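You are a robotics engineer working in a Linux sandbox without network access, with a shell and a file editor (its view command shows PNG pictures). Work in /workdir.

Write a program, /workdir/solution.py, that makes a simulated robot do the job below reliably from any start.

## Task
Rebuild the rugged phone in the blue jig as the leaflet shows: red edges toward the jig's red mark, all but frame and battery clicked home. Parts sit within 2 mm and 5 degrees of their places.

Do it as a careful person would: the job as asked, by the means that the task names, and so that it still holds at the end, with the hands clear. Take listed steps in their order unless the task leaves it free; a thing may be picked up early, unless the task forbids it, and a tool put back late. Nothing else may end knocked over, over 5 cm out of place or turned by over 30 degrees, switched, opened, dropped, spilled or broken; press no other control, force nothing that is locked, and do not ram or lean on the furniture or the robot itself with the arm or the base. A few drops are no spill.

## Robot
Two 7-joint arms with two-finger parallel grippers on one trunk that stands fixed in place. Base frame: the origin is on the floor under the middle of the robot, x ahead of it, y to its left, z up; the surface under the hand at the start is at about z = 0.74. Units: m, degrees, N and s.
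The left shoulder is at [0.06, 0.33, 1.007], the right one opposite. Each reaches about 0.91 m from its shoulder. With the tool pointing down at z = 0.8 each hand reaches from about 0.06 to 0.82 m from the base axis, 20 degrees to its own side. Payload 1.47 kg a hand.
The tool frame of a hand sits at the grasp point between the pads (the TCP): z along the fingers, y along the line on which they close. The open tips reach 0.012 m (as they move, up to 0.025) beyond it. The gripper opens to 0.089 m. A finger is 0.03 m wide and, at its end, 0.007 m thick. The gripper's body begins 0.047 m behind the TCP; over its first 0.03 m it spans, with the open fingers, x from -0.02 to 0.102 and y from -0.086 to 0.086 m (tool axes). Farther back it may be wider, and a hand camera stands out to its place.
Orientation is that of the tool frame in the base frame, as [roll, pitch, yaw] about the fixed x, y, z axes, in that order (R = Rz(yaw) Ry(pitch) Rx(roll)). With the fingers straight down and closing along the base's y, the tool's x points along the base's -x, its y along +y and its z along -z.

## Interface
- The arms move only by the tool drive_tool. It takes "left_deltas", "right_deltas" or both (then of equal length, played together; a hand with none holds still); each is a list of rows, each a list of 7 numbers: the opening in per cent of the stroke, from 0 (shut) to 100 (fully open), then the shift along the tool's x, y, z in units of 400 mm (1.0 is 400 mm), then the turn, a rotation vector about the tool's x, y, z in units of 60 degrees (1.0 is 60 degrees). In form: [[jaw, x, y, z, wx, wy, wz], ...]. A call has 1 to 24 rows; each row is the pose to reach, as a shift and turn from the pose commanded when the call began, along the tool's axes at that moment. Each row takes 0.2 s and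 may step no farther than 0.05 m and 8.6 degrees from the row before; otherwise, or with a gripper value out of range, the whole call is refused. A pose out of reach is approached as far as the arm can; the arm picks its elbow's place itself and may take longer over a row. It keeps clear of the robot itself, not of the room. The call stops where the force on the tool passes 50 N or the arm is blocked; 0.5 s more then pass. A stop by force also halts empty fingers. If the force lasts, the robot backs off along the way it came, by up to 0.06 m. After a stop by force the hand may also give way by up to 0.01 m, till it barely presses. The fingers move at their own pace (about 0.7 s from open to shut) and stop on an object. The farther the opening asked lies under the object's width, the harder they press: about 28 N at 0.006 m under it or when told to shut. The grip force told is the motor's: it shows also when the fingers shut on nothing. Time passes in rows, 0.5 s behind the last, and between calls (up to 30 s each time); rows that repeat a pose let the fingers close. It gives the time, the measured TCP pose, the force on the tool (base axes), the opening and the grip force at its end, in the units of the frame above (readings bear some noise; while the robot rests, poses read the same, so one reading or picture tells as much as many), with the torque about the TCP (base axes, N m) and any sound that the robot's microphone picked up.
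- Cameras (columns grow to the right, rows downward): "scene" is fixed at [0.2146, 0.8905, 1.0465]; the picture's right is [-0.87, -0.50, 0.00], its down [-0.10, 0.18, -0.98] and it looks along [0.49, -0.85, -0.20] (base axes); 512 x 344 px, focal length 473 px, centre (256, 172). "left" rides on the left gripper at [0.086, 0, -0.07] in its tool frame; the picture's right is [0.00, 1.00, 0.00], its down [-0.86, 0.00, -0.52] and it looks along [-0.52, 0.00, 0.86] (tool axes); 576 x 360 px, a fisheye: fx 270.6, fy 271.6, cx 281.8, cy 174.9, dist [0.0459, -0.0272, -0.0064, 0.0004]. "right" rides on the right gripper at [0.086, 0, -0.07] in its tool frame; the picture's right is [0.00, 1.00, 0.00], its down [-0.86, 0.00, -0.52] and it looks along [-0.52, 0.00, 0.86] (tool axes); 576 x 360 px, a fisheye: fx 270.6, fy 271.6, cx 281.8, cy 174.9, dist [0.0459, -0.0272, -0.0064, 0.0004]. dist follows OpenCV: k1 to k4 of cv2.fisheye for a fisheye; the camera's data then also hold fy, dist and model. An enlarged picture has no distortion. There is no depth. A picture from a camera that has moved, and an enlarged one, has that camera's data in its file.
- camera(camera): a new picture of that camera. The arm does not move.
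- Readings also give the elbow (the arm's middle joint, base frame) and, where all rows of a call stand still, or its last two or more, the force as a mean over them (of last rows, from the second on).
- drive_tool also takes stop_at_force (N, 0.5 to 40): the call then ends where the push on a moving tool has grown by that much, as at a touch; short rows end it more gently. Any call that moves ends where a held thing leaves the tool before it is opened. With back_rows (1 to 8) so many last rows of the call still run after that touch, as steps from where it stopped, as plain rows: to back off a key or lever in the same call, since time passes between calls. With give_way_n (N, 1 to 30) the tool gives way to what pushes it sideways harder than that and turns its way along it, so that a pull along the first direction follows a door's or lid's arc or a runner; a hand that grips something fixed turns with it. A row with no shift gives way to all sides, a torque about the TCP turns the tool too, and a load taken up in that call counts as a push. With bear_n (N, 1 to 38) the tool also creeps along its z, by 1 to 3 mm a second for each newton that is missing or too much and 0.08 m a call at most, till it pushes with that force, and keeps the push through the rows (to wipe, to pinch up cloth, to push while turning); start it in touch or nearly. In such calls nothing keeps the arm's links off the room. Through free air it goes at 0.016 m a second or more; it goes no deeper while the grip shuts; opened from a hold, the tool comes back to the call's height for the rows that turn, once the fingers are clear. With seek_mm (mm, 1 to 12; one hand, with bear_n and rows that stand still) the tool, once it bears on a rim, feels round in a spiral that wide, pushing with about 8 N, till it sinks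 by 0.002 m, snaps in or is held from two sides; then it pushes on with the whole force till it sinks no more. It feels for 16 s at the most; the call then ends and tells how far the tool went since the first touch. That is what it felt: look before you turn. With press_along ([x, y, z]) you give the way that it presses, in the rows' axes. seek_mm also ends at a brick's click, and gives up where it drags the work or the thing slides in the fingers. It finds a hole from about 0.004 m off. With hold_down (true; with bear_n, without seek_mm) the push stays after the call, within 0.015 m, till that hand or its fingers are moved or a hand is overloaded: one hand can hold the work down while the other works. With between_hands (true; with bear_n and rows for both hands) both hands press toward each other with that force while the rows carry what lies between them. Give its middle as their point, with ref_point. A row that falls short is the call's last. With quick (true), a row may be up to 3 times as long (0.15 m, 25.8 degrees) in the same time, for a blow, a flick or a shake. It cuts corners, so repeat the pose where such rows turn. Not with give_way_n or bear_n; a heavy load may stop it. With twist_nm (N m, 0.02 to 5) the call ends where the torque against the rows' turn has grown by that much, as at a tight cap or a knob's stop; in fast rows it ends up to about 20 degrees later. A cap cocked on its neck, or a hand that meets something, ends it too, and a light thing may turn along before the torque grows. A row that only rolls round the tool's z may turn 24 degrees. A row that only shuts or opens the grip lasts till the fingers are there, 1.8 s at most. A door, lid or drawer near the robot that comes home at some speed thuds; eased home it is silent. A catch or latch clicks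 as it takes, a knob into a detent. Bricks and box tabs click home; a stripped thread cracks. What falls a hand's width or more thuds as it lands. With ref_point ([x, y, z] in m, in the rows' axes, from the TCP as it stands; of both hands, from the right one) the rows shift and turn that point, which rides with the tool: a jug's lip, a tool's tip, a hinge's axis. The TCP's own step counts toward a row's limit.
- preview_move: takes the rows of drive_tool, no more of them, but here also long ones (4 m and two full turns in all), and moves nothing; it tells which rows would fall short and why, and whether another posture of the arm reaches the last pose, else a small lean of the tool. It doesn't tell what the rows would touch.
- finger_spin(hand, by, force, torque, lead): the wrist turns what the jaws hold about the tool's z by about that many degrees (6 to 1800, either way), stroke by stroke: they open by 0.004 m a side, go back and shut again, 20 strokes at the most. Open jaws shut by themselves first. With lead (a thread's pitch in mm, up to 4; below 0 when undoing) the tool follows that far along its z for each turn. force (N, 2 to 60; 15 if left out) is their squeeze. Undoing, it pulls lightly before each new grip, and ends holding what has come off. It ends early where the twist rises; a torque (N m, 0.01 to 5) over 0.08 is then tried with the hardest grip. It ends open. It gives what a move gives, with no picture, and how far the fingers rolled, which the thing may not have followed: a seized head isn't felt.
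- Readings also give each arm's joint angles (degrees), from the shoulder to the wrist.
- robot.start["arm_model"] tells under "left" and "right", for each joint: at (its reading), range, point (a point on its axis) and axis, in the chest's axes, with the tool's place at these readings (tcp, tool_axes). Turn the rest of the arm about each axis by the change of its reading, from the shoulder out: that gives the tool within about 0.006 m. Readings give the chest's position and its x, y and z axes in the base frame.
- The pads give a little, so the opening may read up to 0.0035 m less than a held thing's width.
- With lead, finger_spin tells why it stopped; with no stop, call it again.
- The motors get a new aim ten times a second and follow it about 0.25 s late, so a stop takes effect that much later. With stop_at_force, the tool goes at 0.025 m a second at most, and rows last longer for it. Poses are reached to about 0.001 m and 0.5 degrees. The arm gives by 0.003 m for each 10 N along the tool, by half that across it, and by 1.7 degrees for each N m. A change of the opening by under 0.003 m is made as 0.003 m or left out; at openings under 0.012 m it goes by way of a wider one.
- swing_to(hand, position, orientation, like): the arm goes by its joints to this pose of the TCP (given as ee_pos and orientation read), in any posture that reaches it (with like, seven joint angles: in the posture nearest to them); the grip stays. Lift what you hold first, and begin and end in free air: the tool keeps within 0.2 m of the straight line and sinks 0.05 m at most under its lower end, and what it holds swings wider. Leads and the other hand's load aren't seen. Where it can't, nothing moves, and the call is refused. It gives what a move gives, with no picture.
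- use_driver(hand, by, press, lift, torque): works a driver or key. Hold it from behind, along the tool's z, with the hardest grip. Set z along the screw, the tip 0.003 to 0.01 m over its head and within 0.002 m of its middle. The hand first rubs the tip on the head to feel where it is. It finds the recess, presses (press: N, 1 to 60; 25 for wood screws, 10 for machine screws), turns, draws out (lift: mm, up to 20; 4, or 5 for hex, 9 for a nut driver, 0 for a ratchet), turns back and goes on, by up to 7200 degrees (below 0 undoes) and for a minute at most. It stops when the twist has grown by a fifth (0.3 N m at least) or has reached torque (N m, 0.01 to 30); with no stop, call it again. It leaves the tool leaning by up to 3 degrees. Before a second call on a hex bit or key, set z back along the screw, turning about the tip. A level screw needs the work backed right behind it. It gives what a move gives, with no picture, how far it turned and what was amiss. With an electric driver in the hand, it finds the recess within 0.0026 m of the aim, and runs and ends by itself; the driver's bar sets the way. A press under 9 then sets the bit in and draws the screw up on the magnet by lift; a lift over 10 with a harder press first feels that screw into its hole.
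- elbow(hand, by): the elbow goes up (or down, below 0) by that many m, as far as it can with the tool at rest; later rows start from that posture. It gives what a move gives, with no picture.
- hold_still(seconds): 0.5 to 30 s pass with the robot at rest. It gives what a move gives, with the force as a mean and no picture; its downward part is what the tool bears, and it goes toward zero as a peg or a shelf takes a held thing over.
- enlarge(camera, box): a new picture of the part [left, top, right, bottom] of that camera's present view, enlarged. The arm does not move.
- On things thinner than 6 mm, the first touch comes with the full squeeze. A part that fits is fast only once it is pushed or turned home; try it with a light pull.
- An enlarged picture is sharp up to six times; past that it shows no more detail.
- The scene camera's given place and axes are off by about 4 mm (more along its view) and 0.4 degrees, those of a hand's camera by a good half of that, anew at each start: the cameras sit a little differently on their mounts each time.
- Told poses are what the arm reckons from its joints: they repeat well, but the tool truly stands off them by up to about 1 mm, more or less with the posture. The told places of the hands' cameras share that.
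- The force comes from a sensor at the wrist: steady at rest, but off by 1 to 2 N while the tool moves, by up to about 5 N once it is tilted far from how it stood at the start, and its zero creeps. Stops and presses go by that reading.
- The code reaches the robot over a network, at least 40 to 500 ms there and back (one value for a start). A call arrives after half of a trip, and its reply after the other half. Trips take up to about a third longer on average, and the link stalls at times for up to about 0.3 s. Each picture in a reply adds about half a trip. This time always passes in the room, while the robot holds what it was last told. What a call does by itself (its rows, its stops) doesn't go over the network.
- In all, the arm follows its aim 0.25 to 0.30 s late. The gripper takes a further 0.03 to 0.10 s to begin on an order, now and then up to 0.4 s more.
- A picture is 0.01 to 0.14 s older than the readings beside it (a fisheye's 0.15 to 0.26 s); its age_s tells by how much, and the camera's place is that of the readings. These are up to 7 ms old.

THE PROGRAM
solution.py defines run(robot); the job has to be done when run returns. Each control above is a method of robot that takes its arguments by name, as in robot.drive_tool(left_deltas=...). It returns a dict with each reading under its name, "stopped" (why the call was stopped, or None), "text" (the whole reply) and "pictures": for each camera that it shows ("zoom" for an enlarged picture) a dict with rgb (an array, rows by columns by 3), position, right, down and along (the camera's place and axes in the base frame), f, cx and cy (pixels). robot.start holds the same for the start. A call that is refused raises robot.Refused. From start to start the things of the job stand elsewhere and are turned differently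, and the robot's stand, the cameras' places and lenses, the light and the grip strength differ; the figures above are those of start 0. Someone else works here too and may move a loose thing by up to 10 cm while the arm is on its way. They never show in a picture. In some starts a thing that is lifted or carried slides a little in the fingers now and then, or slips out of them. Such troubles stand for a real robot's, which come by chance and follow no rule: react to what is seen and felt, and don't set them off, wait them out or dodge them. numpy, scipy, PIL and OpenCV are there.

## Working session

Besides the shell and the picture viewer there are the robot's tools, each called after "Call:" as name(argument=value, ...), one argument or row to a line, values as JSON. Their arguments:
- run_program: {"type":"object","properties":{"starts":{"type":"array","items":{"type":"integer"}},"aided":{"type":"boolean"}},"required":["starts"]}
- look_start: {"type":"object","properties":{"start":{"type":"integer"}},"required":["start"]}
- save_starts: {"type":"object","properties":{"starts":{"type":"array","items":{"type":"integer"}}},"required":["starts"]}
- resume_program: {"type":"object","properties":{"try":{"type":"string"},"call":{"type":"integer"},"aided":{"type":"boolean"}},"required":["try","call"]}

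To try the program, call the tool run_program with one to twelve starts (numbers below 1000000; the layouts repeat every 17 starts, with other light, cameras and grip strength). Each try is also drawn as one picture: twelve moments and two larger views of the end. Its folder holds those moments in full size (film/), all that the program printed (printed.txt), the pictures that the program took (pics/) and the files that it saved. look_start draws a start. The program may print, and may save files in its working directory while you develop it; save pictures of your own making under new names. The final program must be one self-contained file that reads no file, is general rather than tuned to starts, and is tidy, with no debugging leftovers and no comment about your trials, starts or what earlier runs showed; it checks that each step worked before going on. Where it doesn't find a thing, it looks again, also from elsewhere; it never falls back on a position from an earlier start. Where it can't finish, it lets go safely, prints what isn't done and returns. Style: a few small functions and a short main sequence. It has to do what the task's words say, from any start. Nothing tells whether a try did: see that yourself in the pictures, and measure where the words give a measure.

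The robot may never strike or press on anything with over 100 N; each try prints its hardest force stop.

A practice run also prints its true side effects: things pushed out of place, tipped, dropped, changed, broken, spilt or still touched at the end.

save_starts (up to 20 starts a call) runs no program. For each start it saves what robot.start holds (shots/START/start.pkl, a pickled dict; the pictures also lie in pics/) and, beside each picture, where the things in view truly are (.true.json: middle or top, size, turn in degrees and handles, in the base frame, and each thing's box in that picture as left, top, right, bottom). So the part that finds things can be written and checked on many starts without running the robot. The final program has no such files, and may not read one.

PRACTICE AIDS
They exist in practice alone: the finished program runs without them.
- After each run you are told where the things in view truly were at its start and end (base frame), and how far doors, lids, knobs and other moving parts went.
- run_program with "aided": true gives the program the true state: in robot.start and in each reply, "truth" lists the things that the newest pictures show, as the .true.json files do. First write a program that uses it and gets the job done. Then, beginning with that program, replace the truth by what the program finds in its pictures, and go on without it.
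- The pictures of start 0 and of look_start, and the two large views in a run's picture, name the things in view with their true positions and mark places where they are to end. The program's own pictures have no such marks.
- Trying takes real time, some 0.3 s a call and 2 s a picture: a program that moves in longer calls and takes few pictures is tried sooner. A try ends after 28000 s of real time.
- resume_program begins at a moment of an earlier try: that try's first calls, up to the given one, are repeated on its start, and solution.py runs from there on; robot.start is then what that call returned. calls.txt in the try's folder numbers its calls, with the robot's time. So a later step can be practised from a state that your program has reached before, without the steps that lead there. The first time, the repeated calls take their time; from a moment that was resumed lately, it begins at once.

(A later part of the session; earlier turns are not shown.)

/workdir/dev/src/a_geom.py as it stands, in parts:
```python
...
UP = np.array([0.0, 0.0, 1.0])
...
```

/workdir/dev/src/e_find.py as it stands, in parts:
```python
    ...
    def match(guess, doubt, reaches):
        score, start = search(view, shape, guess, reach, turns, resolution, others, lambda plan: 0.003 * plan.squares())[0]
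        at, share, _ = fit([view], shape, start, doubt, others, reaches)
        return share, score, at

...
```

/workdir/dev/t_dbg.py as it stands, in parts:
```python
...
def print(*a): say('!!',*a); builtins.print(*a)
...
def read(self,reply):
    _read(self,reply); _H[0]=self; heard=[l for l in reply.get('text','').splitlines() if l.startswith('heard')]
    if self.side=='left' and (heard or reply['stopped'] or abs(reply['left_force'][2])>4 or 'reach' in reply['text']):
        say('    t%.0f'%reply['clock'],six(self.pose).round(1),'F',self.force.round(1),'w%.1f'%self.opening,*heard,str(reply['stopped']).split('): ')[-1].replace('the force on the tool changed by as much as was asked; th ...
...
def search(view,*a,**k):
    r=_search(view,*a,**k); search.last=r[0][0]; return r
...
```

Call:
run_program(
  starts=[0,1,2,3,6,7,8,13,14,16],
  aided=true,
)

```text
start 0: the program ran to its end; ended at 3294 s after 1720 calls; force stops 0; side effects: none; picture: runs/053_start0/film.png
truly, at the start (base frame, m): screen frame middle [0.678, 0.17, 0.744], turned -92.0 degrees; thick battery middle [0.71, 0.03, 0.755], turned -89.0 degrees; logic board middle [0.535, 0.027, 0.753], turned -89.0 degrees; charging board middle [0.62, 0.028, 0.753], turned -89.0 degrees; main camera middle [0.56, 0.428, 0.754], turned -97.0 degrees; wide camera middle [0.554, 0.376, 0.754], turned -97.0 degrees; earpiece middle [0.615, 0.421, 0.754], turned -97.0 degrees; large shield middle [0.609, 0.369, 0.753], turned -97.0 degrees; small shield middle [0.671, 0.414, 0.753], turned -97.0 degrees; loudspeaker middle [0.665, 0.363, 0.754], turned -97.0 degrees; vibration motor middle [0.727, 0.407, 0.754], turned -97.0 degrees; back shell middle [0.779, 0.19, 0.747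], turned -95.0 degrees; lens cover middle [0.72, 0.356, 0.753], turned -97.0 degrees; finger sensor middle [0.782, 0.401, 0.753], turned -97.0 degrees; card hatch middle [0.776, 0.349, 0.753], turned -97.0 degrees; stage clip middle [0.374, -0.17, 0.759], turned 180.0 degrees
truly, at the end (base frame, m): screen frame middle [0.576, 0.21, 0.756], turned -90.0 degrees; thick battery middle [0.576, 0.199, 0.762], turned -90.0 degrees; logic board middle [0.576, 0.254, 0.761], turned -90.0 degrees; charging board middle [0.576, 0.155, 0.761], turned -90.0 degrees; main camera middle [0.59, 0.267, 0.765], turned 0.0 degrees; large shield middle [0.587, 0.242, 0.764], turned -90.0 degrees; small shield middle [0.561, 0.242, 0.764], turned -90.0 degrees; loudspeaker middle [0.587, 0.155, 0.765], turned -90.0 degrees; back shell middle [0.576, 0.21, 0.765], turned -90.0 degrees; lens cover middle [0.581, 0.267, 0.774], turned -89.0 degrees; finger sensor middle [0.575, 0.236, 0.774], turned 6.0 degrees; card hatch middle [0.576, 0.164, 0.774], turned -90.0 degrees; eyepiece middle [0.39, -0.274, 0.765], turned -90.0 degrees; eyepiece middle [0.39, -0.334, 0.765], turned -90.0 degrees; pillar cap middle [0.305, -0.32, 0.748], turned -90.0 degrees; stop collar middle [0.305, -0.255, 0.747], turned -90.0 degrees
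screen frame: the hand was stopped on its way
screen frame: the fingers met something
screen frame: the fingers met something
earpiece: the fingers met something
earpiece: it does not lie loose where it was seen
back shell: the hand was stopped on its way
finger sensor: it was not gripped
finger sensor: it does not lie loose where it was seen

start 1: the program ran to its end; ended at 2680 s after 1431 calls; force stops 0; side effects: none; picture: runs/053_start1/film.png
truly, at the start (base frame, m): screen frame middle [0.433, 0.227, 0.744], turned 110.0 degrees; thick battery middle [0.749, 0.031, 0.755], turned -89.0 degrees; logic board middle [0.574, 0.03, 0.753], turned -89.0 degrees; charging board middle [0.659, 0.03, 0.753], turned -89.0 degrees; main camera middle [0.552, 0.416, 0.754], turned -88.0 degrees; wide camera middle [0.554, 0.365, 0.754], turned -88.0 degrees; large shield middle [0.61, 0.367, 0.753], turned -88.0 degrees; small shield middle [0.664, 0.421, 0.753], turned -88.0 degrees; loudspeaker middle [0.666, 0.369, 0.754], turned -88.0 degrees; back shell middle [0.709, 0.196, 0.747], turned -119.0 degrees; lens cover middle [0.721, 0.371, 0.753], turned -88.0 degrees; card hatch middle [0.777, 0.373, 0.753], turned -88.0 degrees; pot lid middle [0.525, 0.55, 0.744], turned -90.0 degrees; screw pot middle [0.556, 0.497, 0.752], turned -90.0 degrees; stage clip middle [0.374, -0.17, 0.759], turned 180.0 degrees; pot lid middle [0.586, 0.55, 0.744], turned -90.0 degrees
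truly, at the end (base frame, m): screen frame middle [0.576, 0.209, 0.756], turned -90.0 degrees; thick battery middle [0.576, 0.198, 0.762], turned -90.0 degrees; logic board middle [0.576, 0.253, 0.761], turned -90.0 degrees; charging board middle [0.576, 0.154, 0.761], turned -90.0 degrees; main camera middle [0.59, 0.266, 0.765], turned -180.0 degrees; large shield middle [0.587, 0.241, 0.764], turned -90.0 degrees; small shield middle [0.561, 0.241, 0.764], turned -90.0 degrees; loudspeaker middle [0.587, 0.154, 0.765], turned -90.0 degrees; back shell middle [0.576, 0.209, 0.765], turned -90.0 degrees; lens cover middle [0.581, 0.266, 0.774], turned -90.0 degrees; card hatch middle [0.576, 0.163, 0.774], turned -90.0 degrees; eyepiece middle [0.39, -0.274, 0.765], turned -90.0 degrees; eyepiece middle [0.39, -0.334, 0.765], turned -90.0 degrees; pillar cap middle [0.305, -0.32, 0.748], turned -90.0 degrees; stop collar middle [0.305, -0.255, 0.747], turned -90.0 degrees; stage clip middle [0.374, -0.216, 0.759], turned 180.0 degrees
screen frame: the hand was stopped on its way
wide camera: it does not lie loose where it was seen
finger sensor: the hand was stopped on its way
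card hatch: the hand was stopped on its way
card hatch: the fingers met something

start 2: the program ran to its end; ended at 4284 s after 1978 calls; force stops 0; side effects: none; picture: runs/053_start2/film.png
truly, at the start (base frame, m): screen frame middle [0.687, 0.177, 0.744], turned 100.0 degrees; thick battery middle [0.75, 0.03, 0.755], turned -89.0 degrees; logic board middle [0.575, 0.028, 0.753], turned -89.0 degrees; charging board middle [0.66, 0.029, 0.753], turned -89.0 degrees; main camera middle [0.493, 0.412, 0.754], turned -96.0 degrees; wide camera middle [0.488, 0.36, 0.754], turned -96.0 degrees; earpiece middle [0.549, 0.406, 0.754], turned -96.0 degrees; large shield middle [0.543, 0.354, 0.753], turned -96.0 degrees; small shield middle [0.604, 0.4, 0.753], turned -96.0 degrees; loudspeaker middle [0.599, 0.348, 0.754], turned -96.0 degrees; back shell middle [0.786, 0.195, 0.747], turned -82.0 degrees; lens cover middle [0.655, 0.342, 0.753], turned -96.0 degrees; finger sensor middle [0.716, 0.388, 0.753], turned -96.0 degrees; card hatch middle [0.71, 0.336, 0.753], turned -96.0 degrees; screw pot middle [0.556, 0.497, 0.752], turned -90.0 degrees; long parts board middle [0.602, 0.374, 0.745], turned -96.0 degrees
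truly, at the end (base frame, m): screen frame middle [0.576, 0.21, 0.756], turned -90.0 degrees; thick battery middle [0.576, 0.199, 0.762], turned -90.0 degrees; logic board middle [0.576, 0.254, 0.761], turned -90.0 degrees; charging board middle [0.576, 0.155, 0.761], turned -90.0 degrees; main camera middle [0.59, 0.267, 0.765], turned -90.0 degrees; wide camera middle [0.573, 0.267, 0.765], turned 91.0 degrees; earpiece middle [0.559, 0.267, 0.765], turned 90.0 degrees; large shield middle [0.542, 0.352, 0.75], turned -94.0 degrees; small shield middle [0.561, 0.242, 0.764], turned 90.0 degrees; loudspeaker middle [0.587, 0.155, 0.765], turned -90.0 degrees; back shell middle [0.576, 0.21, 0.765], turned -90.0 degrees; lens cover middle [0.581, 0.267, 0.774], turned -90.0 degrees; finger sensor middle [0.576, 0.236, 0.774], turned -89.0 degrees; card hatch middle [0.576, 0.164, 0.774], turned -90.0 degrees; eyepiece middle [0.39, -0.274, 0.765], turned -90.0 degrees; eyepiece middle [0.39, -0.334, 0.765], turned -90.0 degrees
logic board: the hand was stopped on its way
logic board: the hand was stopped on its way
earpiece: it slipped from the fingers
earpiece: the fingers met something
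earpiece: it was not gripped
large shield: the fingers met something
large shield: the fingers met something
large shield: it does not lie loose where it was seen
large shield: it does not lie loose where it was seen
large shield: the fingers met something
large shield: the fingers met something
large shield: the fingers met something
large shield: the hand was stopped on its way
large shield: TEST: too many
large shield: TEST: too many
large shield: TEST: too many
large shield: TEST: too many
large shield: TEST: too many
large shield: TEST: too many
GIVEN UP large shield
small shield: the hand was stopped on its way
small shield: it was not gripped

start 3: the program ran to its end; ended at 2220 s after 1178 calls; force stops 0; side effects: none; picture: runs/053_start3/film.png
truly, at the start (base frame, m): screen frame middle [0.628, 0.201, 0.744], turned -92.0 degrees; thick battery middle [0.692, 0.048, 0.755], turned -83.0 degrees; logic board middle [0.518, 0.028, 0.753], turned -83.0 degrees; charging board middle [0.603, 0.038, 0.753], turned -83.0 degrees; main camera middle [0.484, 0.419, 0.754], turned -96.0 degrees; wide camera middle [0.479, 0.367, 0.754], turned -96.0 degrees; earpiece middle [0.54, 0.413, 0.754], turned -96.0 degrees; large shield middle [0.535, 0.362, 0.753], turned -96.0 degrees; small shield middle [0.596, 0.407, 0.753], turned -96.0 degrees; loudspeaker middle [0.59, 0.356, 0.754], turned -96.0 degrees; vibration motor middle [0.652, 0.401, 0.754], turned -96.0 degrees; back shell middle [0.721, 0.193, 0.747], turned -81.0 degrees; lens cover middle [0.646, 0.35, 0.753], turned -96.0 degrees; finger sensor middle [0.707, 0.396, 0.753], turned -96.0 degrees; card hatch middle [0.702, 0.344, 0.753], turned -96.0 degrees;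 microscope head middle [0.564, -0.085, 0.8], turned -90.0 degrees
truly, at the end (base frame, m): screen frame middle [0.525, 0.21, 0.756], turned -90.0 degrees; thick battery middle [0.526, 0.199, 0.762], turned -90.0 degrees; logic board middle [0.525, 0.254, 0.761], turned -90.0 degrees; charging board middle [0.525, 0.155, 0.761], turned -90.0 degrees; main camera middle [0.539, 0.267, 0.765], turned -89.0 degrees; wide camera middle [0.523, 0.267, 0.765], turned -90.0 degrees; earpiece middle [0.508, 0.267, 0.765], turned -90.0 degrees; large shield middle [0.536, 0.242, 0.764], turned -90.0 degrees; small shield middle [0.51, 0.242, 0.764], turned -91.0 degrees; loudspeaker middle [0.536, 0.155, 0.765], turned -90.0 degrees; back shell middle [0.525, 0.21, 0.765], turned -90.0 degrees; lens cover middle [0.531, 0.267, 0.774], turned -90.0 degrees; finger sensor middle [0.525, 0.236, 0.774], turned 27.0 degrees; card hatch middle [0.525, 0.164, 0.774], turned -90.0 degrees; eyepiece middle [0.34, -0.274, 0.765], turned -90.0 degrees; eyepiece middle [0.34, -0.334, 0.765], turned -90.0 degrees
wide camera: the fingers met something
thick battery: it slipped from the fingers
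thick battery: it was not gripped

start 6: the program ran to its end; ended at 3265 s after 1632 calls; force stops 0; side effects: none; picture: runs/053_start6/film.png
truly, at the start (base frame, m): screen frame middle [0.418, 0.213, 0.744], turned 59.0 degrees; thick battery middle [0.671, 0.028, 0.755], turned -89.0 degrees; logic board middle [0.496, 0.025, 0.753], turned -89.0 degrees; charging board middle [0.581, 0.026, 0.753], turned -89.0 degrees; main camera middle [0.487, 0.429, 0.754], turned -91.0 degrees; wide camera middle [0.487, 0.377, 0.754], turned -91.0 degrees; earpiece middle [0.543, 0.428, 0.754], turned -91.0 degrees; large shield middle [0.543, 0.376, 0.753], turned -91.0 degrees; small shield middle [0.599, 0.428, 0.753], turned -91.0 degrees; loudspeaker middle [0.599, 0.376, 0.754], turned -91.0 degrees; back shell middle [0.712, 0.249, 0.747], turned -95.0 degrees; lens cover middle [0.655, 0.375, 0.753], turned -91.0 degrees; finger sensor middle [0.711, 0.426, 0.753], turned -91.0 degrees; card hatch middle [0.711, 0.374, 0.753], turned -91.0 degrees; microscope head middle [0.564, -0.085, 0.8], turned -90.0 degrees; narrow parts board middle [0.586, 0.026, 0.745], turned -89.0 degrees
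truly, at the end (base frame, m): screen frame middle [0.525, 0.21, 0.756], turned -90.0 degrees; thick battery middle [0.526, 0.199, 0.762], turned -90.0 degrees; logic board middle [0.526, 0.254, 0.761], turned -90.0 degrees; charging board middle [0.525, 0.155, 0.761], turned -90.0 degrees; main camera middle [0.54, 0.267, 0.765], turned -90.0 degrees; wide camera middle [0.526, 0.291, 0.76], turned -108.0 degrees; large shield middle [0.537, 0.242, 0.764], turned -90.0 degrees; small shield middle [0.511, 0.242, 0.764], turned -91.0 degrees; loudspeaker middle [0.536, 0.155, 0.765], turned -90.0 degrees; back shell middle [0.525, 0.21, 0.765], turned -90.0 degrees; lens cover middle [0.531, 0.267, 0.774], turned -90.0 degrees; finger sensor middle [0.525, 0.236, 0.774], turned -80.0 degrees; card hatch middle [0.525, 0.164, 0.774], turned -90.0 degrees; eyepiece middle [0.34, -0.274, 0.765], turned -90.0 degrees; eyepiece middle [0.34, -0.334, 0.765], turned -90.0 degrees; stage clip middle [0.324, -0.216, 0.759], turned 180.0 degrees
wide camera: it was not gripped
wide camera: the fingers met something
wide camera: it was not gripped
wide camera: it was not gripped
wide camera: it was not gripped
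wide camera: it does not lie loose where it was seen
wide camera: it does not lie loose where it was seen
wide camera: TEST: too many
wide camera: TEST: too many
wide camera: TEST: too many
wide camera: TEST: too many
wide camera: TEST: too many
wide camera: TEST: too many
GIVEN UP wide camera
vibration motor: it was not gripped
lens cover: it was not gripped

start 7: the program ran to its end; ended at 3735 s after 1876 calls; force stops 0; side effects: none; picture: runs/053_start7/film.png
truly, at the start (base frame, m): screen frame middle [0.646, 0.206, 0.744], turned 87.0 degrees; thick battery middle [0.709, 0.039, 0.755], turned -91.0 degrees; logic board middle [0.534, 0.041, 0.753], turned -91.0 degrees; charging board middle [0.619, 0.04, 0.753], turned -91.0 degrees; main camera middle [0.502, 0.411, 0.754], turned -91.0 degrees; wide camera middle [0.501, 0.359, 0.754], turned -91.0 degrees; earpiece middle [0.558, 0.41, 0.754], turned -91.0 degrees; large shield middle [0.557, 0.358, 0.753], turned -91.0 degrees; small shield middle [0.614, 0.409, 0.753], turned -91.0 degrees; loudspeaker middle [0.613, 0.357, 0.754], turned -91.0 degrees; vibration motor middle [0.67, 0.407, 0.754], turned -91.0 degrees; back shell middle [0.728, 0.213, 0.747], turned -91.0 degrees; lens cover middle [0.669, 0.356, 0.753], turned -91.0 degrees; finger sensor middle [0.726, 0.406, 0.753], turned -91.0 degrees; card hatch middle [0.725, 0.354, 0.753], turned -91.0 degrees; microscope head middle [0.564, -0.085, 0.8], turned -90.0 degrees
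truly, at the end (base frame, m): screen frame middle [0.525, 0.21, 0.756], turned -90.0 degrees; thick battery middle [0.526, 0.2, 0.762], turned -90.0 degrees; logic board middle [0.525, 0.254, 0.761], turned -90.0 degrees; charging board middle [0.525, 0.155, 0.761], turned -90.0 degrees; main camera middle [0.539, 0.267, 0.765], turned -90.0 degrees; wide camera middle [0.523, 0.267, 0.765], turned -179.0 degrees; large shield middle [0.537, 0.334, 0.754], turned -90.0 degrees; small shield middle [0.51, 0.242, 0.764], turned 90.0 degrees; loudspeaker middle [0.536, 0.155, 0.765], turned -90.0 degrees; back shell middle [0.525, 0.21, 0.765], turned -90.0 degrees; lens cover middle [0.531, 0.267, 0.774], turned -90.0 degrees; finger sensor middle [0.525, 0.236, 0.774], turned 31.0 degrees; card hatch middle [0.525, 0.164, 0.774], turned -89.0 degrees; eyepiece middle [0.34, -0.274, 0.765], turned -90.0 degrees; eyepiece middle [0.34, -0.334, 0.765], turned -90.0 degrees; stage clip middle [0.324, -0.216, 0.759], turned 180.0 degrees
main camera: it was not gripped
large shield: it was not gripped
large shield: it was not gripped
large shield: it was not gripped
large shield: it does not lie loose where it was seen
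large shield: it does not lie loose where it was seen
large shield: it does not lie loose where it was seen
large shield: it does not lie loose where it was seen
large shield: it does not lie loose where it was seen
large shield: TEST: too many
large shield: TEST: too many
large shield: TEST: too many
large shield: TEST: too many
large shield: TEST: too many
large shield: TEST: too many
GIVEN UP large shield
finger sensor: it does not lie loose where it was seen
card hatch: it lies beside its seat

start 8: the program ran to its end; ended at 3575 s after 1862 calls; force stops 0; side effects: none; picture: runs/053_start8/film.png
truly, at the start (base frame, m): screen frame middle [0.694, 0.241, 0.744], turned -80.0 degrees; thick battery middle [0.772, 0.087, 0.755], turned -86.0 degrees; logic board middle [0.597, 0.074, 0.753], turned -86.0 degrees; charging board middle [0.682, 0.08, 0.753], turned -86.0 degrees; main camera middle [0.562, 0.483, 0.754], turned -92.0 degrees; wide camera middle [0.56, 0.431, 0.754], turned -92.0 degrees; earpiece middle [0.618, 0.482, 0.754], turned -92.0 degrees; large shield middle [0.616, 0.43, 0.753], turned -92.0 degrees; small shield middle [0.674, 0.48, 0.753], turned -92.0 degrees; loudspeaker middle [0.672, 0.428, 0.754], turned -92.0 degrees; back shell middle [0.796, 0.277, 0.747], turned -96.0 degrees; lens cover middle [0.728, 0.426, 0.753], turned -92.0 degrees; finger sensor middle [0.786, 0.477, 0.753], turned -92.0 degrees; card hatch middle [0.784, 0.425, 0.753], turned -92.0 degrees; microscope head middle [0.614, -0.035, 0.8], turned -90.0 degrees; stage clip middle [0.374, -0.12, 0.759], turned 180.0 degrees
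truly, at the end (base frame, m): screen frame middle [0.575, 0.26, 0.756], turned -90.0 degrees; thick battery middle [0.575, 0.249, 0.762], turned -90.0 degrees; logic board middle [0.575, 0.304, 0.761], turned -90.0 degrees; charging board middle [0.575, 0.205, 0.761], turned -90.0 degrees; main camera middle [0.589, 0.317, 0.765], turned -90.0 degrees; wide camera middle [0.572, 0.317, 0.765], turned 90.0 degrees; large shield middle [0.586, 0.292, 0.764], turned -89.0 degrees; small shield middle [0.56, 0.292, 0.764], turned -90.0 degrees; loudspeaker middle [0.586, 0.205, 0.765], turned -90.0 degrees; back shell middle [0.575, 0.26, 0.765], turned -90.0 degrees; lens cover middle [0.581, 0.317, 0.774], turned -90.0 degrees; finger sensor middle [0.575, 0.286, 0.774], turned -67.0 degrees; card hatch middle [0.575, 0.214, 0.774], turned -90.0 degrees; eyepiece middle [0.39, -0.284, 0.765], turned -90.0 degrees; pillar cap middle [0.305, -0.27, 0.748], turned -90.0 degrees; eyepiece middle [0.39, -0.224, 0.765], turned -90.0 degrees
earpiece: the hand was stopped on its way
vibration motor: it was not gripped
lens cover: the fingers met something
lens cover: it slipped from the fingers

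start 13: the program ran to its end; ended at 3138 s after 1619 calls; force stops 0; side effects: none; picture: runs/053_start13/film.png
truly, at the start (base frame, m): screen frame middle [0.636, 0.182, 0.744], turned -93.0 degrees; thick battery middle [0.616, 0.034, 0.755], turned -89.0 degrees; logic board middle [0.441, 0.03, 0.753], turned -89.0 degrees; charging board middle [0.526, 0.032, 0.753], turned -89.0 degrees; main camera middle [0.491, 0.395, 0.754], turned -83.0 degrees; wide camera middle [0.497, 0.344, 0.754], turned -83.0 degrees; earpiece middle [0.546, 0.403, 0.754], turned -83.0 degrees; large shield middle [0.553, 0.351, 0.753], turned -83.0 degrees; small shield middle [0.602, 0.41, 0.753], turned -83.0 degrees; loudspeaker middle [0.609, 0.358, 0.754], turned -83.0 degrees; vibration motor middle [0.657, 0.417, 0.754], turned -83.0 degrees; back shell middle [0.732, 0.2, 0.747], turned -92.0 degrees; lens cover middle [0.664, 0.365, 0.753], turned -83.0 degrees; finger sensor middle [0.713, 0.424, 0.753], turned -83.0 degrees; card hatch middle [0.72, 0.372, 0.753], turned -83.0 degrees; microscope head middle [0.564, -0.085, 0.8], turned -90.0 degrees
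truly, at the end (base frame, m): screen frame middle [0.525, 0.21, 0.756], turned -90.0 degrees; thick battery middle [0.526, 0.199, 0.762], turned -90.0 degrees; logic board middle [0.525, 0.254, 0.761], turned -90.0 degrees; charging board middle [0.525, 0.155, 0.761], turned -90.0 degrees; main camera middle [0.539, 0.267, 0.765], turned 180.0 degrees; wide camera middle [0.523, 0.267, 0.765], turned -90.0 degrees; earpiece middle [0.508, 0.267, 0.765], turned -90.0 degrees; large shield middle [0.537, 0.242, 0.764], turned -90.0 degrees; small shield middle [0.511, 0.242, 0.764], turned -90.0 degrees; loudspeaker middle [0.536, 0.155, 0.765], turned -90.0 degrees; back shell middle [0.525, 0.21, 0.765], turned -90.0 degrees; lens cover middle [0.532, 0.267, 0.774], turned -89.0 degrees; finger sensor middle [0.525, 0.236, 0.774], turned 107.0 degrees; card hatch middle [0.525, 0.164, 0.774], turned -90.0 degrees; eyepiece middle [0.34, -0.274, 0.765], turned -90.0 degrees; eyepiece middle [0.34, -0.334, 0.765], turned -90.0 degrees
earpiece: it does not lie loose where it was seen
main camera: it could not be laid ready
loudspeaker: it was not gripped
finger sensor: it did not go home
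card hatch: the hand was stopped on its way
card hatch: it slipped from the fingers
card hatch: it lies beside its seat

start 14: the program ran to its end; ended at 9466 s after 4702 calls; force stops 0; side effects: none; picture: runs/053_start14/film.png
truly, at the start (base frame, m): screen frame middle [0.735, 0.202, 0.744], turned 89.0 degrees; thick battery middle [0.805, 0.02, 0.755], turned -90.0 degrees; logic board middle [0.63, 0.02, 0.753], turned -90.0 degrees; charging board middle [0.715, 0.02, 0.753], turned -90.0 degrees; main camera middle [0.603, 0.406, 0.754], turned -90.0 degrees; wide camera middle [0.604, 0.354, 0.754], turned -90.0 degrees; earpiece middle [0.659, 0.406, 0.754], turned -90.0 degrees; large shield middle [0.66, 0.354, 0.753], turned -90.0 degrees; small shield middle [0.715, 0.406, 0.753], turned -90.0 degrees; loudspeaker middle [0.716, 0.354, 0.754], turned -90.0 degrees; back shell middle [0.827, 0.19, 0.747], turned 95.0 degrees; lens cover middle [0.772, 0.355, 0.753], turned -90.0 degrees; card hatch middle [0.828, 0.355, 0.753], turned -90.0 degrees; screw pot middle [0.606, 0.497, 0.752], turned -90.0 degrees; pot lid middle [0.575, 0.55, 0.744], turned -90.0 degrees; pot lid middle [0.636, 0.55, 0.744], turned -90.0 degrees
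truly, at the end (base frame, m): screen frame middle [0.625, 0.21, 0.756], turned -90.0 degrees; thick battery middle [0.464, 0.163, 0.758], turned -90.0 degrees; logic board middle [0.625, 0.253, 0.762], turned -90.0 degrees; charging board middle [0.625, 0.155, 0.761], turned -90.0 degrees; main camera middle [0.639, 0.266, 0.767], turned -86.0 degrees; wide camera middle [0.619, 0.257, 0.767], turned -82.0 degrees; earpiece middle [0.606, 0.219, 0.761], turned 79.0 degrees; large shield middle [0.636, 0.241, 0.765], turned -90.0 degrees; small shield middle [0.61, 0.241, 0.765], turned -90.0 degrees; loudspeaker middle [0.636, 0.155, 0.765], turned -90.0 degrees; back shell middle [0.827, 0.19, 0.747], turned 95.0 degrees; lens cover middle [0.468, 0.331, 0.742], turned -140.0 degrees; finger sensor middle [0.492, 0.404, 0.742], turned 68.0 degrees; card hatch middle [0.578, 0.461, 0.742], turned -10.0 degrees; pillar cap middle [0.355, -0.32, 0.748], turned -90.0 degrees; stop collar middle [0.355, -0.255, 0.747], turned -90.0 degrees
main camera: it does not lie loose where it was seen
vibration motor: it could not be laid ready
vibration motor: it could not be laid ready
vibration motor: it does not lie loose where it was seen
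vibration motor: it could not be laid ready
vibration motor: it could not be laid ready
vibration motor: it could not be laid ready
vibration motor: it could not be laid ready
vibration motor: TEST: too many
vibration motor: TEST: too many
vibration motor: TEST: too many
vibration motor: TEST: too many
vibration motor: TEST: too many
vibration motor: TEST: too many
GIVEN UP vibration motor
thick battery: it was not gripped
thick battery: it was not gripped
thick battery: it does not lie loose where it was seen
thick battery: it was not gripped
thick battery: it does not lie loose where it was seen
thick battery: it was not gripped
thick battery: it does not lie loose where it was seen
thick battery: it was not gripped
thick battery: TEST: too many
thick battery: TEST: too many
thick battery: TEST: too many
thick battery: TEST: too many
thick battery: TEST: too many
thick battery: TEST: too many
GIVEN UP thick battery
Stopped: no way was found to deal with the thick battery. Not fitted: thick battery, back shell, lens cover, finger sensor, card hatch.

start 16: the program ran to its end; ended at 2543 s after 1215 calls; force stops 0; side effects: none; picture: runs/053_start16/film.png
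truly, at the start (base frame, m): screen frame middle [0.388, 0.239, 0.744], turned 96.0 degrees; thick battery middle [0.631, 0.069, 0.755], turned -90.0 degrees; logic board middle [0.456, 0.069, 0.753], turned -90.0 degrees; charging board middle [0.541, 0.069, 0.753], turned -90.0 degrees; main camera middle [0.503, 0.469, 0.754], turned -92.0 degrees; wide camera middle [0.502, 0.417, 0.754], turned -92.0 degrees; earpiece middle [0.559, 0.467, 0.754], turned -92.0 degrees; large shield middle [0.558, 0.415, 0.753], turned -92.0 degrees; small shield middle [0.615, 0.465, 0.753], turned -92.0 degrees; loudspeaker middle [0.614, 0.413, 0.754], turned -92.0 degrees; back shell middle [0.691, 0.222, 0.747], turned -5.0 degrees; lens cover middle [0.67, 0.412, 0.753], turned -92.0 degrees; card hatch middle [0.726, 0.41, 0.753], turned -92.0 degrees; microscope head middle [0.564, -0.035, 0.8], turned -90.0 degrees; screw pot middle [0.506, 0.547, 0.752], turned -90.0 degrees; pot lid middle [0.475, 0.6, 0.744], turned -90.0 degrees
truly, at the end (base frame, m): screen frame middle [0.526, 0.26, 0.756], turned -90.0 degrees; thick battery middle [0.526, 0.25, 0.762], turned -90.0 degrees; logic board middle [0.526, 0.304, 0.761], turned -90.0 degrees; charging board middle [0.526, 0.205, 0.761], turned -90.0 degrees; main camera middle [0.54, 0.317, 0.765], turned -90.0 degrees; wide camera middle [0.523, 0.317, 0.765], turned -180.0 degrees; earpiece middle [0.509, 0.317, 0.765], turned -90.0 degrees; large shield middle [0.537, 0.292, 0.764], turned -90.0 degrees; small shield middle [0.511, 0.292, 0.764], turned -89.0 degrees; loudspeaker middle [0.537, 0.205, 0.765], turned -90.0 degrees; back shell middle [0.526, 0.26, 0.765], turned -90.0 degrees; lens cover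 middle [0.532, 0.317, 0.774], turned -90.0 degrees; finger sensor middle [0.526, 0.286, 0.774], turned 100.0 degrees; card hatch middle [0.525, 0.214, 0.774], turned -90.0 degrees; eyepiece middle [0.34, -0.284, 0.765], turned -90.0 degrees; eyepiece middle [0.34, -0.224, 0.765], turned -90.0 degrees
small shield: it was not gripped
small shield: it was not gripped
finger sensor: it was not gripped
```

```bash
cd /workdir/dev; cp -r src src_053; cat > dr.py <<'E'
import glob,re,sys,collections
run=int(sys.argv[1]); C=collections.Counter()
for f in sorted(glob.glob('/workdir/runs/%03d_start*/dbg.txt'%run)):
    row=[]
    for sec in open(f).read().split('\n== install ')[1:]:
        name=re.match(r'(.*?) t\d+',sec)[1]
        if '  DROP' not in sec: continue
        after=sec[sec.index('  DROP'):]; t=re.search(r'TRUE tilt (\d+)',after); t=int(t[1]) if t else -1
        ok='GIVEN UP' not in sec; kind='?' if t<0 else 'up' if t<30 else 'over' if t>150 else 'side' if 75<t<105 else 'lean'
        C[kind,ok]+=1
        row.append('%s %d r%d f%d%s'%(''.join(w[:3] for w in name.split()),t,after.count('\n roll '),after.count('\n!!')-1,'' if ok else ' FAIL'))
    print(f.split('/')[-2][4:],' | '.join(row))
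print(sorted(C.items()))
E
python dr.py 53; grep -h parked /workdir/runs/053*/dbg.txt | sed 's/[][]//g' | awk '{print ($3<0)}' | sort | uniq -c; grep -c "" /workdir/runs/053_start14/dbg.txt; grep -n "== install\|snap\|DROP \[" /workdir/runs/053_start14/dbg.txt | cut -c1-150 | head -32
```

```text
start0 widcam 90 r3 f0 | ear 90 r2 f2 | maicam 180 r1 f0 | lou 180 r2 f0 | lencov 0 r0 f0 | finsen 48 r2 f2 | carhat 0 r0 f0
start1 widcam 90 r1 f1 | ear 90 r1 f0 | maicam 37 r0 f0 | larshi 167 r2 f0 | lou 0 r0 f0 | carhat 9 r0 f1
start13 ear 180 r1 f1 | maicam 180 r3 f1 | larshi 0 r0 f0 | smashi 0 r0 f0 | lou 0 r0 f1 | lencov 19 r0 f0 | finsen 180 r1 f1 | carhat 90 r0 f3
start14 ear 23 r0 f0 | maicam 119 r1 f1 | smashi 0 r0 f0 | vibmot 90 r47 f14 FAIL
start16 widcam 90 r2 f0 | smashi 0 r0 f2 | vibmot 0 r0 f0 | finsen 173 r2 f1 | carhat 0 r0 f0
start2 widcam 180 r2 f0 | maicam 13 r0 f0 | smashi 180 r0 f2 | vibmot 0 r0 f0 | lou 0 r0 f0 | carhat 6 r0 f0
start3 widcam 180 r2 f1 | ear 0 r0 f0 | lou 0 r0 f0 | lencov 0 r0 f0 | finsen 90 r1 f0 | carhat 0 r0 f0
start6 widcam 28 r0 f14 FAIL | ear 0 r0 f0 | smashi 0 r0 f0 | vibmot 0 r0 f1 | lou 0 r0 f0 | lencov 0 r0 f0 | carhat 0 r0 f0
start7 widcam 180 r2 f0 | ear 0 r0 f0 | maicam 20 r0 f1 | smashi 180 r2 f0 | lou 0 r0 f0 | finsen 90 r4 f1 | carhat 0 r0 f1
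start8 widcam 90 r2 f0 | ear 180 r2 f1 | smashi 180 r2 f0 | vibmot 161 r2 f1 | lou 90 r1 f0 | lencov 0 r0 f2 | finsen 90 r3 f0
[(('lean', True), 3), (('over', True), 15), (('side', False), 1), (('side', True), 11), (('up', False), 1), (('up', True), 32)]
    392 1
2547
3:== install jig t11 J [-48. -30.  29. 131.  14.  76. -26.]
14:== install screen frame t110 J [  6.  28.   8.  99.  -4.  54. -75.]
51:== install logic board t196 J [-14.  37.  30. 101. -24.  49. -63.]
85:    t285 [625.7 252.5 787.8  90.2   0.1  -1.2] F [-2.1  0.4 21.6] w0.0 heard: snap None
87:== install charging board t288 J [  3.  31.   6. 103.  -4.  46. 101.]
149:    t530 [625.4 154.1 786.6  89.7  -0.3  -1.1] F [ 1.1 -0.3 19.5] w0.0 heard: snap None
151:== install wide camera t533 J [-114.  -62.  111.   93.   61.   70.   73.]
180:    t606 [622.8 265.5 791.6 -90.    0.1   0.6] F [-0.2  0.4 12.4] w0.0 heard: snap None
182:== install earpiece t609 J [-134.  -40.  133.  103.   36.   53. -106.]
193:  DROP [118.87  -6.08  -7.99   0.23   0.     0.  ]
249:    t800 [608.7 266.1 791.5  89.6  -0.1  -0.6] F [ 1.6 -0.2  9.6] w0.0 heard: snap None
251:== install main camera t803 J [-119.  -53.  113.  104.   56.   64.   62.]
263:  DROP [105.02  -1.93  -7.99   0.13   0.     0.  ]
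378:    t1248 [638.8 265.1 791.8  89.9   0.1  -0.4] F [0.3 0.1 8. ] w0.0 heard: snap None
380:== install large shield t1251 J [-124.  -57.  114.   96.   56.   67.   64.]
421:    t1342 [635.6 241.  790.  -90.   -0.1   0.2] F [-0.1 -0.1  6.2] w0.0 heard: snap None
423:== install small shield t1344 J [-134.  -42.  135.   98.   36.   55. -103.]
434:  DROP [159.34 -66.63  -7.99   0.43   0.     0.  ]
490:    t1541 [611.  240.7 789.7  90.1  -0.2  -0.1] F [-0.1 -0.4  8.4] w0.0 heard: snap None
492:== install vibration motor t1544 J [-118.  -54.  113.  103.   56.   65.   65.]
503:  DROP [143.84 -77.61  -7.99   0.39   0.     0.  ]
2085:== install loudspeaker t7937 J [-46. -30.  28. 131.  13.  76. -25.]
2113:    t8006 [636.6 154.  792.1  90.   -0.   -0.4] F [ 1.  -0.8  8. ] w0.0 heard: snap None
2115:== install thick battery t8009 J [-117.  -58.  116.   90.   56.   68.   76.]
```

```bash
cd /workdir; ls; ls dev; wc -l dev/src/*.py; ls runs 2>/dev/null | tail -5
```

```text
dev
pics
runs
shots
solution.py
start0
D13.pkl
D13c.pkl
P19.pkl
aft.py
ba.py
base.py
base2.py
bun.pkl
bun.py
c1.py
c2.py
c3.py
c4.py
c5.py
dots.py
dr.py
e1.py
e2.py
e3.py
e4.py
e5.py
ed.py
ev.py
ev2.py
exp.py
fails.py
fs.py
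fs2.py
fs3.py
lay.py
lib.py
m1.py
m2.py
m3.py
m4.py
meas.py
mk.sh
mo.py
mont.py
red.py
refine.py
rt.py
rt2.py
s1.py
s2.py
s3.py
s4.py
s5.py
scores.py
sd.py
sec.py
shares.py
sl.py
slips.py
smoke.py
src
src_028
src_033
src_034
src_036
src_038
src_040
src_047
src_049
src_053
st.py
sv.py
sv2.py
t_bar.py
t_cal.py
t_dbg.py
t_drop.py
t_exp.py
t_first.py
t_geo.py
t_grip.py
t_home.py
t_lean.py
t_pos.py
t_pos2.py
t_roll.py
t_survey.py
t_survey2.py
t_util.py
tab.py
tilt.py
tint.py
tk.py
zoom.py
zz.py
   60 dev/src/a_geom.py
  101 dev/src/b_shapes.py
   65 dev/src/b_table.py
  182 dev/src/c_view.py
  139 dev/src/d_hand.py
  187 dev/src/e_find.py
  315 dev/src/f_work.py
 1049 total
053_start2
053_start3
053_start6
053_start7
053_start8
```

```bash
cd /workdir/dev; cat src/a_geom.py src/b_shapes.py
```

```text
"""Rebuilds the rugged phone with the left hand. Lengths are in mm, angles in degrees.

Every part has a model of its edges. The model is searched for in the hand camera's pictures, the part is
gripped, lined up with its seat while it is in the hand, set down, and pressed until it is heard to snap.
A thing's own axes: x toward its red edge, z up from its underside.
The hand's axes: x toward its camera, y along the closing line, z up along the fingers.
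"""
from contextlib import suppress
from dataclasses import dataclass, replace
from operator import itemgetter

import cv2
import numpy as np
from scipy.spatial.transform import Rotation

inv, first = np.linalg.inv, itemgetter(0)
UP = np.array([0.0, 0.0, 1.0])
TABLE = 740.0


class Trouble(Exception):
    """A step did not work out."""


# ---------------------------------------------------------------- geometry

def pose(place=(0, 0, 0), yaw=0.0, lean=0.0, roll=0.0):
    """A 4x4 pose; a positive lean raises the x axis."""
    m = np.eye(4)
    m[:3, :3] = Rotation.from_euler("ZYX", [yaw, -lean, roll], degrees=True).as_matrix()
    m[:3, 3] = place
    return m


def angles(m):
    """Yaw, lean and roll of a pose."""
    return Rotation.from_matrix(m[:3, :3]).as_euler("ZYX", degrees=True) * [1, -1, 1]


def apply(m, points):
    return np.asarray(points) @ m[:3, :3].T + m[:3, 3]


def shifted(m, by):
    return pose(by) @ m


def upright(m):
    return pose(m[:3, 3], angles(m)[0])


def apart(one, other):
    """The level distance between two poses."""
    return np.linalg.norm((one - other)[:2, 3])


def wrap(angle, period=360.0):
    return (angle + period / 2) % period - period / 2


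# ---------------------------------------------------------------- models of the parts

@dataclass
class Shape:
    """Edge samples (place, outward normal, and whether only seen from that side) and solid boxes."""
    edges: np.ndarray
    boxes: np.ndarray

    def __add__(self, other):
        return Shape(np.vstack([self.edges, other.edges]), np.vstack([self.boxes, other.boxes]))

    def at(self, place):
        return Shape(self.edges + np.r_[place, 0, 0, 0, 0], self.boxes + np.asarray(place))


NOTHING = Shape(np.zeros((0, 7)), np.zeros((0, 2, 3)))


def mark(x, y, length, width, z, corner=0.0, facing=0):
    """A flat outline; a circle if the corner radius is half the length."""
    step = np.clip(max(length, width) / 40, 0.5, 2.0)
    if 2 * corner >= length == width:
        turn = np.linspace(0, 2 * np.pi, max(8, int(np.pi * length / step)), endpoint=False)
        normals = np.c_[np.cos(turn), np.sin(turn)]
        points = normals * length / 2
    else:
        points, normals = [], []
        for normal, out, side in (((1, 0), length, width), ((0, 1), width, length)):
            reach = max(0.0, side / 2 - corner - 0.6)
            for along in np.linspace(-reach, reach, int(2 * reach / step) + 1):
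                for sign in (1, -1):
                    normals.append(sign * np.array(normal))
                    points.append(normals[-1] * out / 2 + along * np.array(normal[::-1]))
    zero = np.zeros(len(points))
    return Shape(np.c_[np.add(points, (x, y)), zero + z, normals, zero, zero + facing], NOTHING.boxes)


def solid(x, y, length, width, low, high):
    box = [[x - length / 2, y - width / 2, low], [x + length / 2, y + width / 2, high]]
    return Shape(NOTHING.edges, np.array([box], float))


def block(x, y, length, width, low, high, corner=0.0, bevel=0.0):
    """A block or a cylinder: its top edge (of a bevelled one only the outline) and the foot that faces the camera."""
    inset = 0.6 * corner + bevel + 0.2
    return (mark(x, y, length - bevel, width - bevel, high - bevel / 2, corner, facing=-1 if bevel else 0)
            + mark(x, y, length - bevel, width - bevel, low + bevel / 2, corner, facing=1)
            + solid(x, y, length - inset, width - inset, low, high - bevel - 0.1))


def socket(x, y, length, width, z, is_round=False):
    """The low rim that takes a part of this size."""
    corner = length if is_round else 0
    shape = (mark(x, y, length + 3.15, width + 3.15, z + 1.5, corner)
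             + mark(x, y, length + 3.15, width + 3.15, z, corner, facing=1)
             + mark(x, y, length + 0.7, width + 0.7, z, corner, facing=-1))
    for sign in () if is_round else (1, -1):
        shape += solid(x + sign * (length / 2 + 0.9), y, 1.0, width + 2.8, z, z + 1.3)
        shape += solid(x, y + sign * (width / 2 + 0.9), length + 2.8, 1.0, z, z + 1.3)
    return shape


def disc(x, y, diameter, z):
    return mark(x, y, diameter, diameter, z, diameter)


def several(shapes):
    return sum(shapes, NOTHING)


def shield(width):
    """Its holes count threefold, as they alone tell it from a plain plate."""
    return block(0, 0, 18, width, 0, 4.2) + several(3 * [disc(x, y, 1.2, 4.2) for x in (-5, 0, 5) for y in (-3, 3)])


def camera_module(side, lens):
    return block(0, 0, side + 0.1, side + 0.1, 0, 5.8) + disc(0, 0, side - 2, 6) + disc(0, 0, side - 3.1, 6.8) + disc(0, 0, lens, 6.8)


JIG = (block(0, 0, 176.4, 83.7, -12.7, 0, 1, 0.6) + mark(79.5, 0, 5.8, 44.2, 4.8)
       + several(block(x, 0, 9.2, 48.2, 0, 4.5, 1, 0.6) for x in (-79.3, 79.3))
       + several(block(x, y, 10.4, 7.8, 0, 4.1, 1, 0.6) for x in (-67.3, 67.3) for y in (-34.3, 34.3)))
JIG_LUGS = [(sign * x, y, 0) for sign in (1, -1) for x, y in ((100, 0), (67, 34), (67, -34))]  # these look like plain parts
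FRAME = (block(0, 0, 148.3, 60.6, 0.4, 5.5, 7, 0.6) + mark(0, 0, 136.5, 50.3, 6) + mark(66, 0, 8.2, 44, 6)
         + mark(14.8, 1, 70, 8, 6) + several(solid(x, 0, 2.6, 54, 6, 9) for x in (-69.4, -40.5, 18.5, 69.4)))
LOGIC = (block(0, 0, 48.3, 50.2, 2, 3.2) + mark(22.75, 0, 2.8, 50.2, 3.2) + mark(-12, -11, 10, 14, 3.2) + mark(-12, 15, 10, 6, 3.2)
         + socket(13, -14, 14, 14, 3.2) + socket(13, 2.6, 10, 10, 3.2) + socket(13, 17, 13, 8, 3.2)
         + socket(-12, -11, 18, 20, 3.2) + socket(-12, 15, 18, 12, 3.2))
CHARGER = (block(0, 0, 26.3, 50.2, 2, 3.2) + mark(11.75, 0, 2.8, 50.2, 3.2) + block(-10.8, 4.3, 4.5, 4.5, 3.2, 4.4)
           + socket(0, -11, 16, 22, 3.2) + socket(0, 14, 10, 10, 3.2, True))
BATTERY = block(0, 0, 56.2, 50.3, 0, 9, 1, 0.6) + mark(25.1, 0, 6.2, 49.7, 9, 1)
SHELL = (block(0, 0, 148, 60.1, 0, 13.2, 7) + mark(71.2, 0, 4.6, 44, 13.2) + disc(57, 2.6, 7.5, 13.2) + disc(57, -14, 11.6, 13.2)
         + several(mark(6 * i - 23.4, 0, 2.5, 40, 13.2) for i in range(6))
         + several(mark(-46, y, 14, 11, 13.2) for y in (-7.5, 7.5))
         + socket(-46, 0, 24, 34, 13.2) + socket(57, -6, 20, 36, 13.2) + socket(26, 0, 13, 13, 13.2, True))
EARPIECE = block(0, 0, 13, 8, 0, 5.8) + mark(0, 0, 9, 4, 5.8)
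SPEAKER = block(0, 0, 16, 22.1, 0, 6.2, 0.5) + mark(0, 0, 11.2, 16.2, 6.2, 2)
MOTOR = block(0, 0, 10, 10, 0, 5.2, 5, 0.4) + disc(0, 0, 6.8, 5.2)
LENS_COVER = block(0, 0, 20.1, 36.1, 0, 4.1, 2) + several(disc(0, y, d, 4.1) for y in (-8.3, 8.3) for d in (10, 12.5))
SENSOR = block(0, 0, 13.1, 13.1, 0, 4.5, 7, 0.4) + disc(0, 0, 6.4, 4.5)
HATCH = block(0, 0, 24.1, 34.1, 0, 4, 2) + several(mark(x, 0, 1.7, 24.1, 4) for x in (-6, 0, 6))
```

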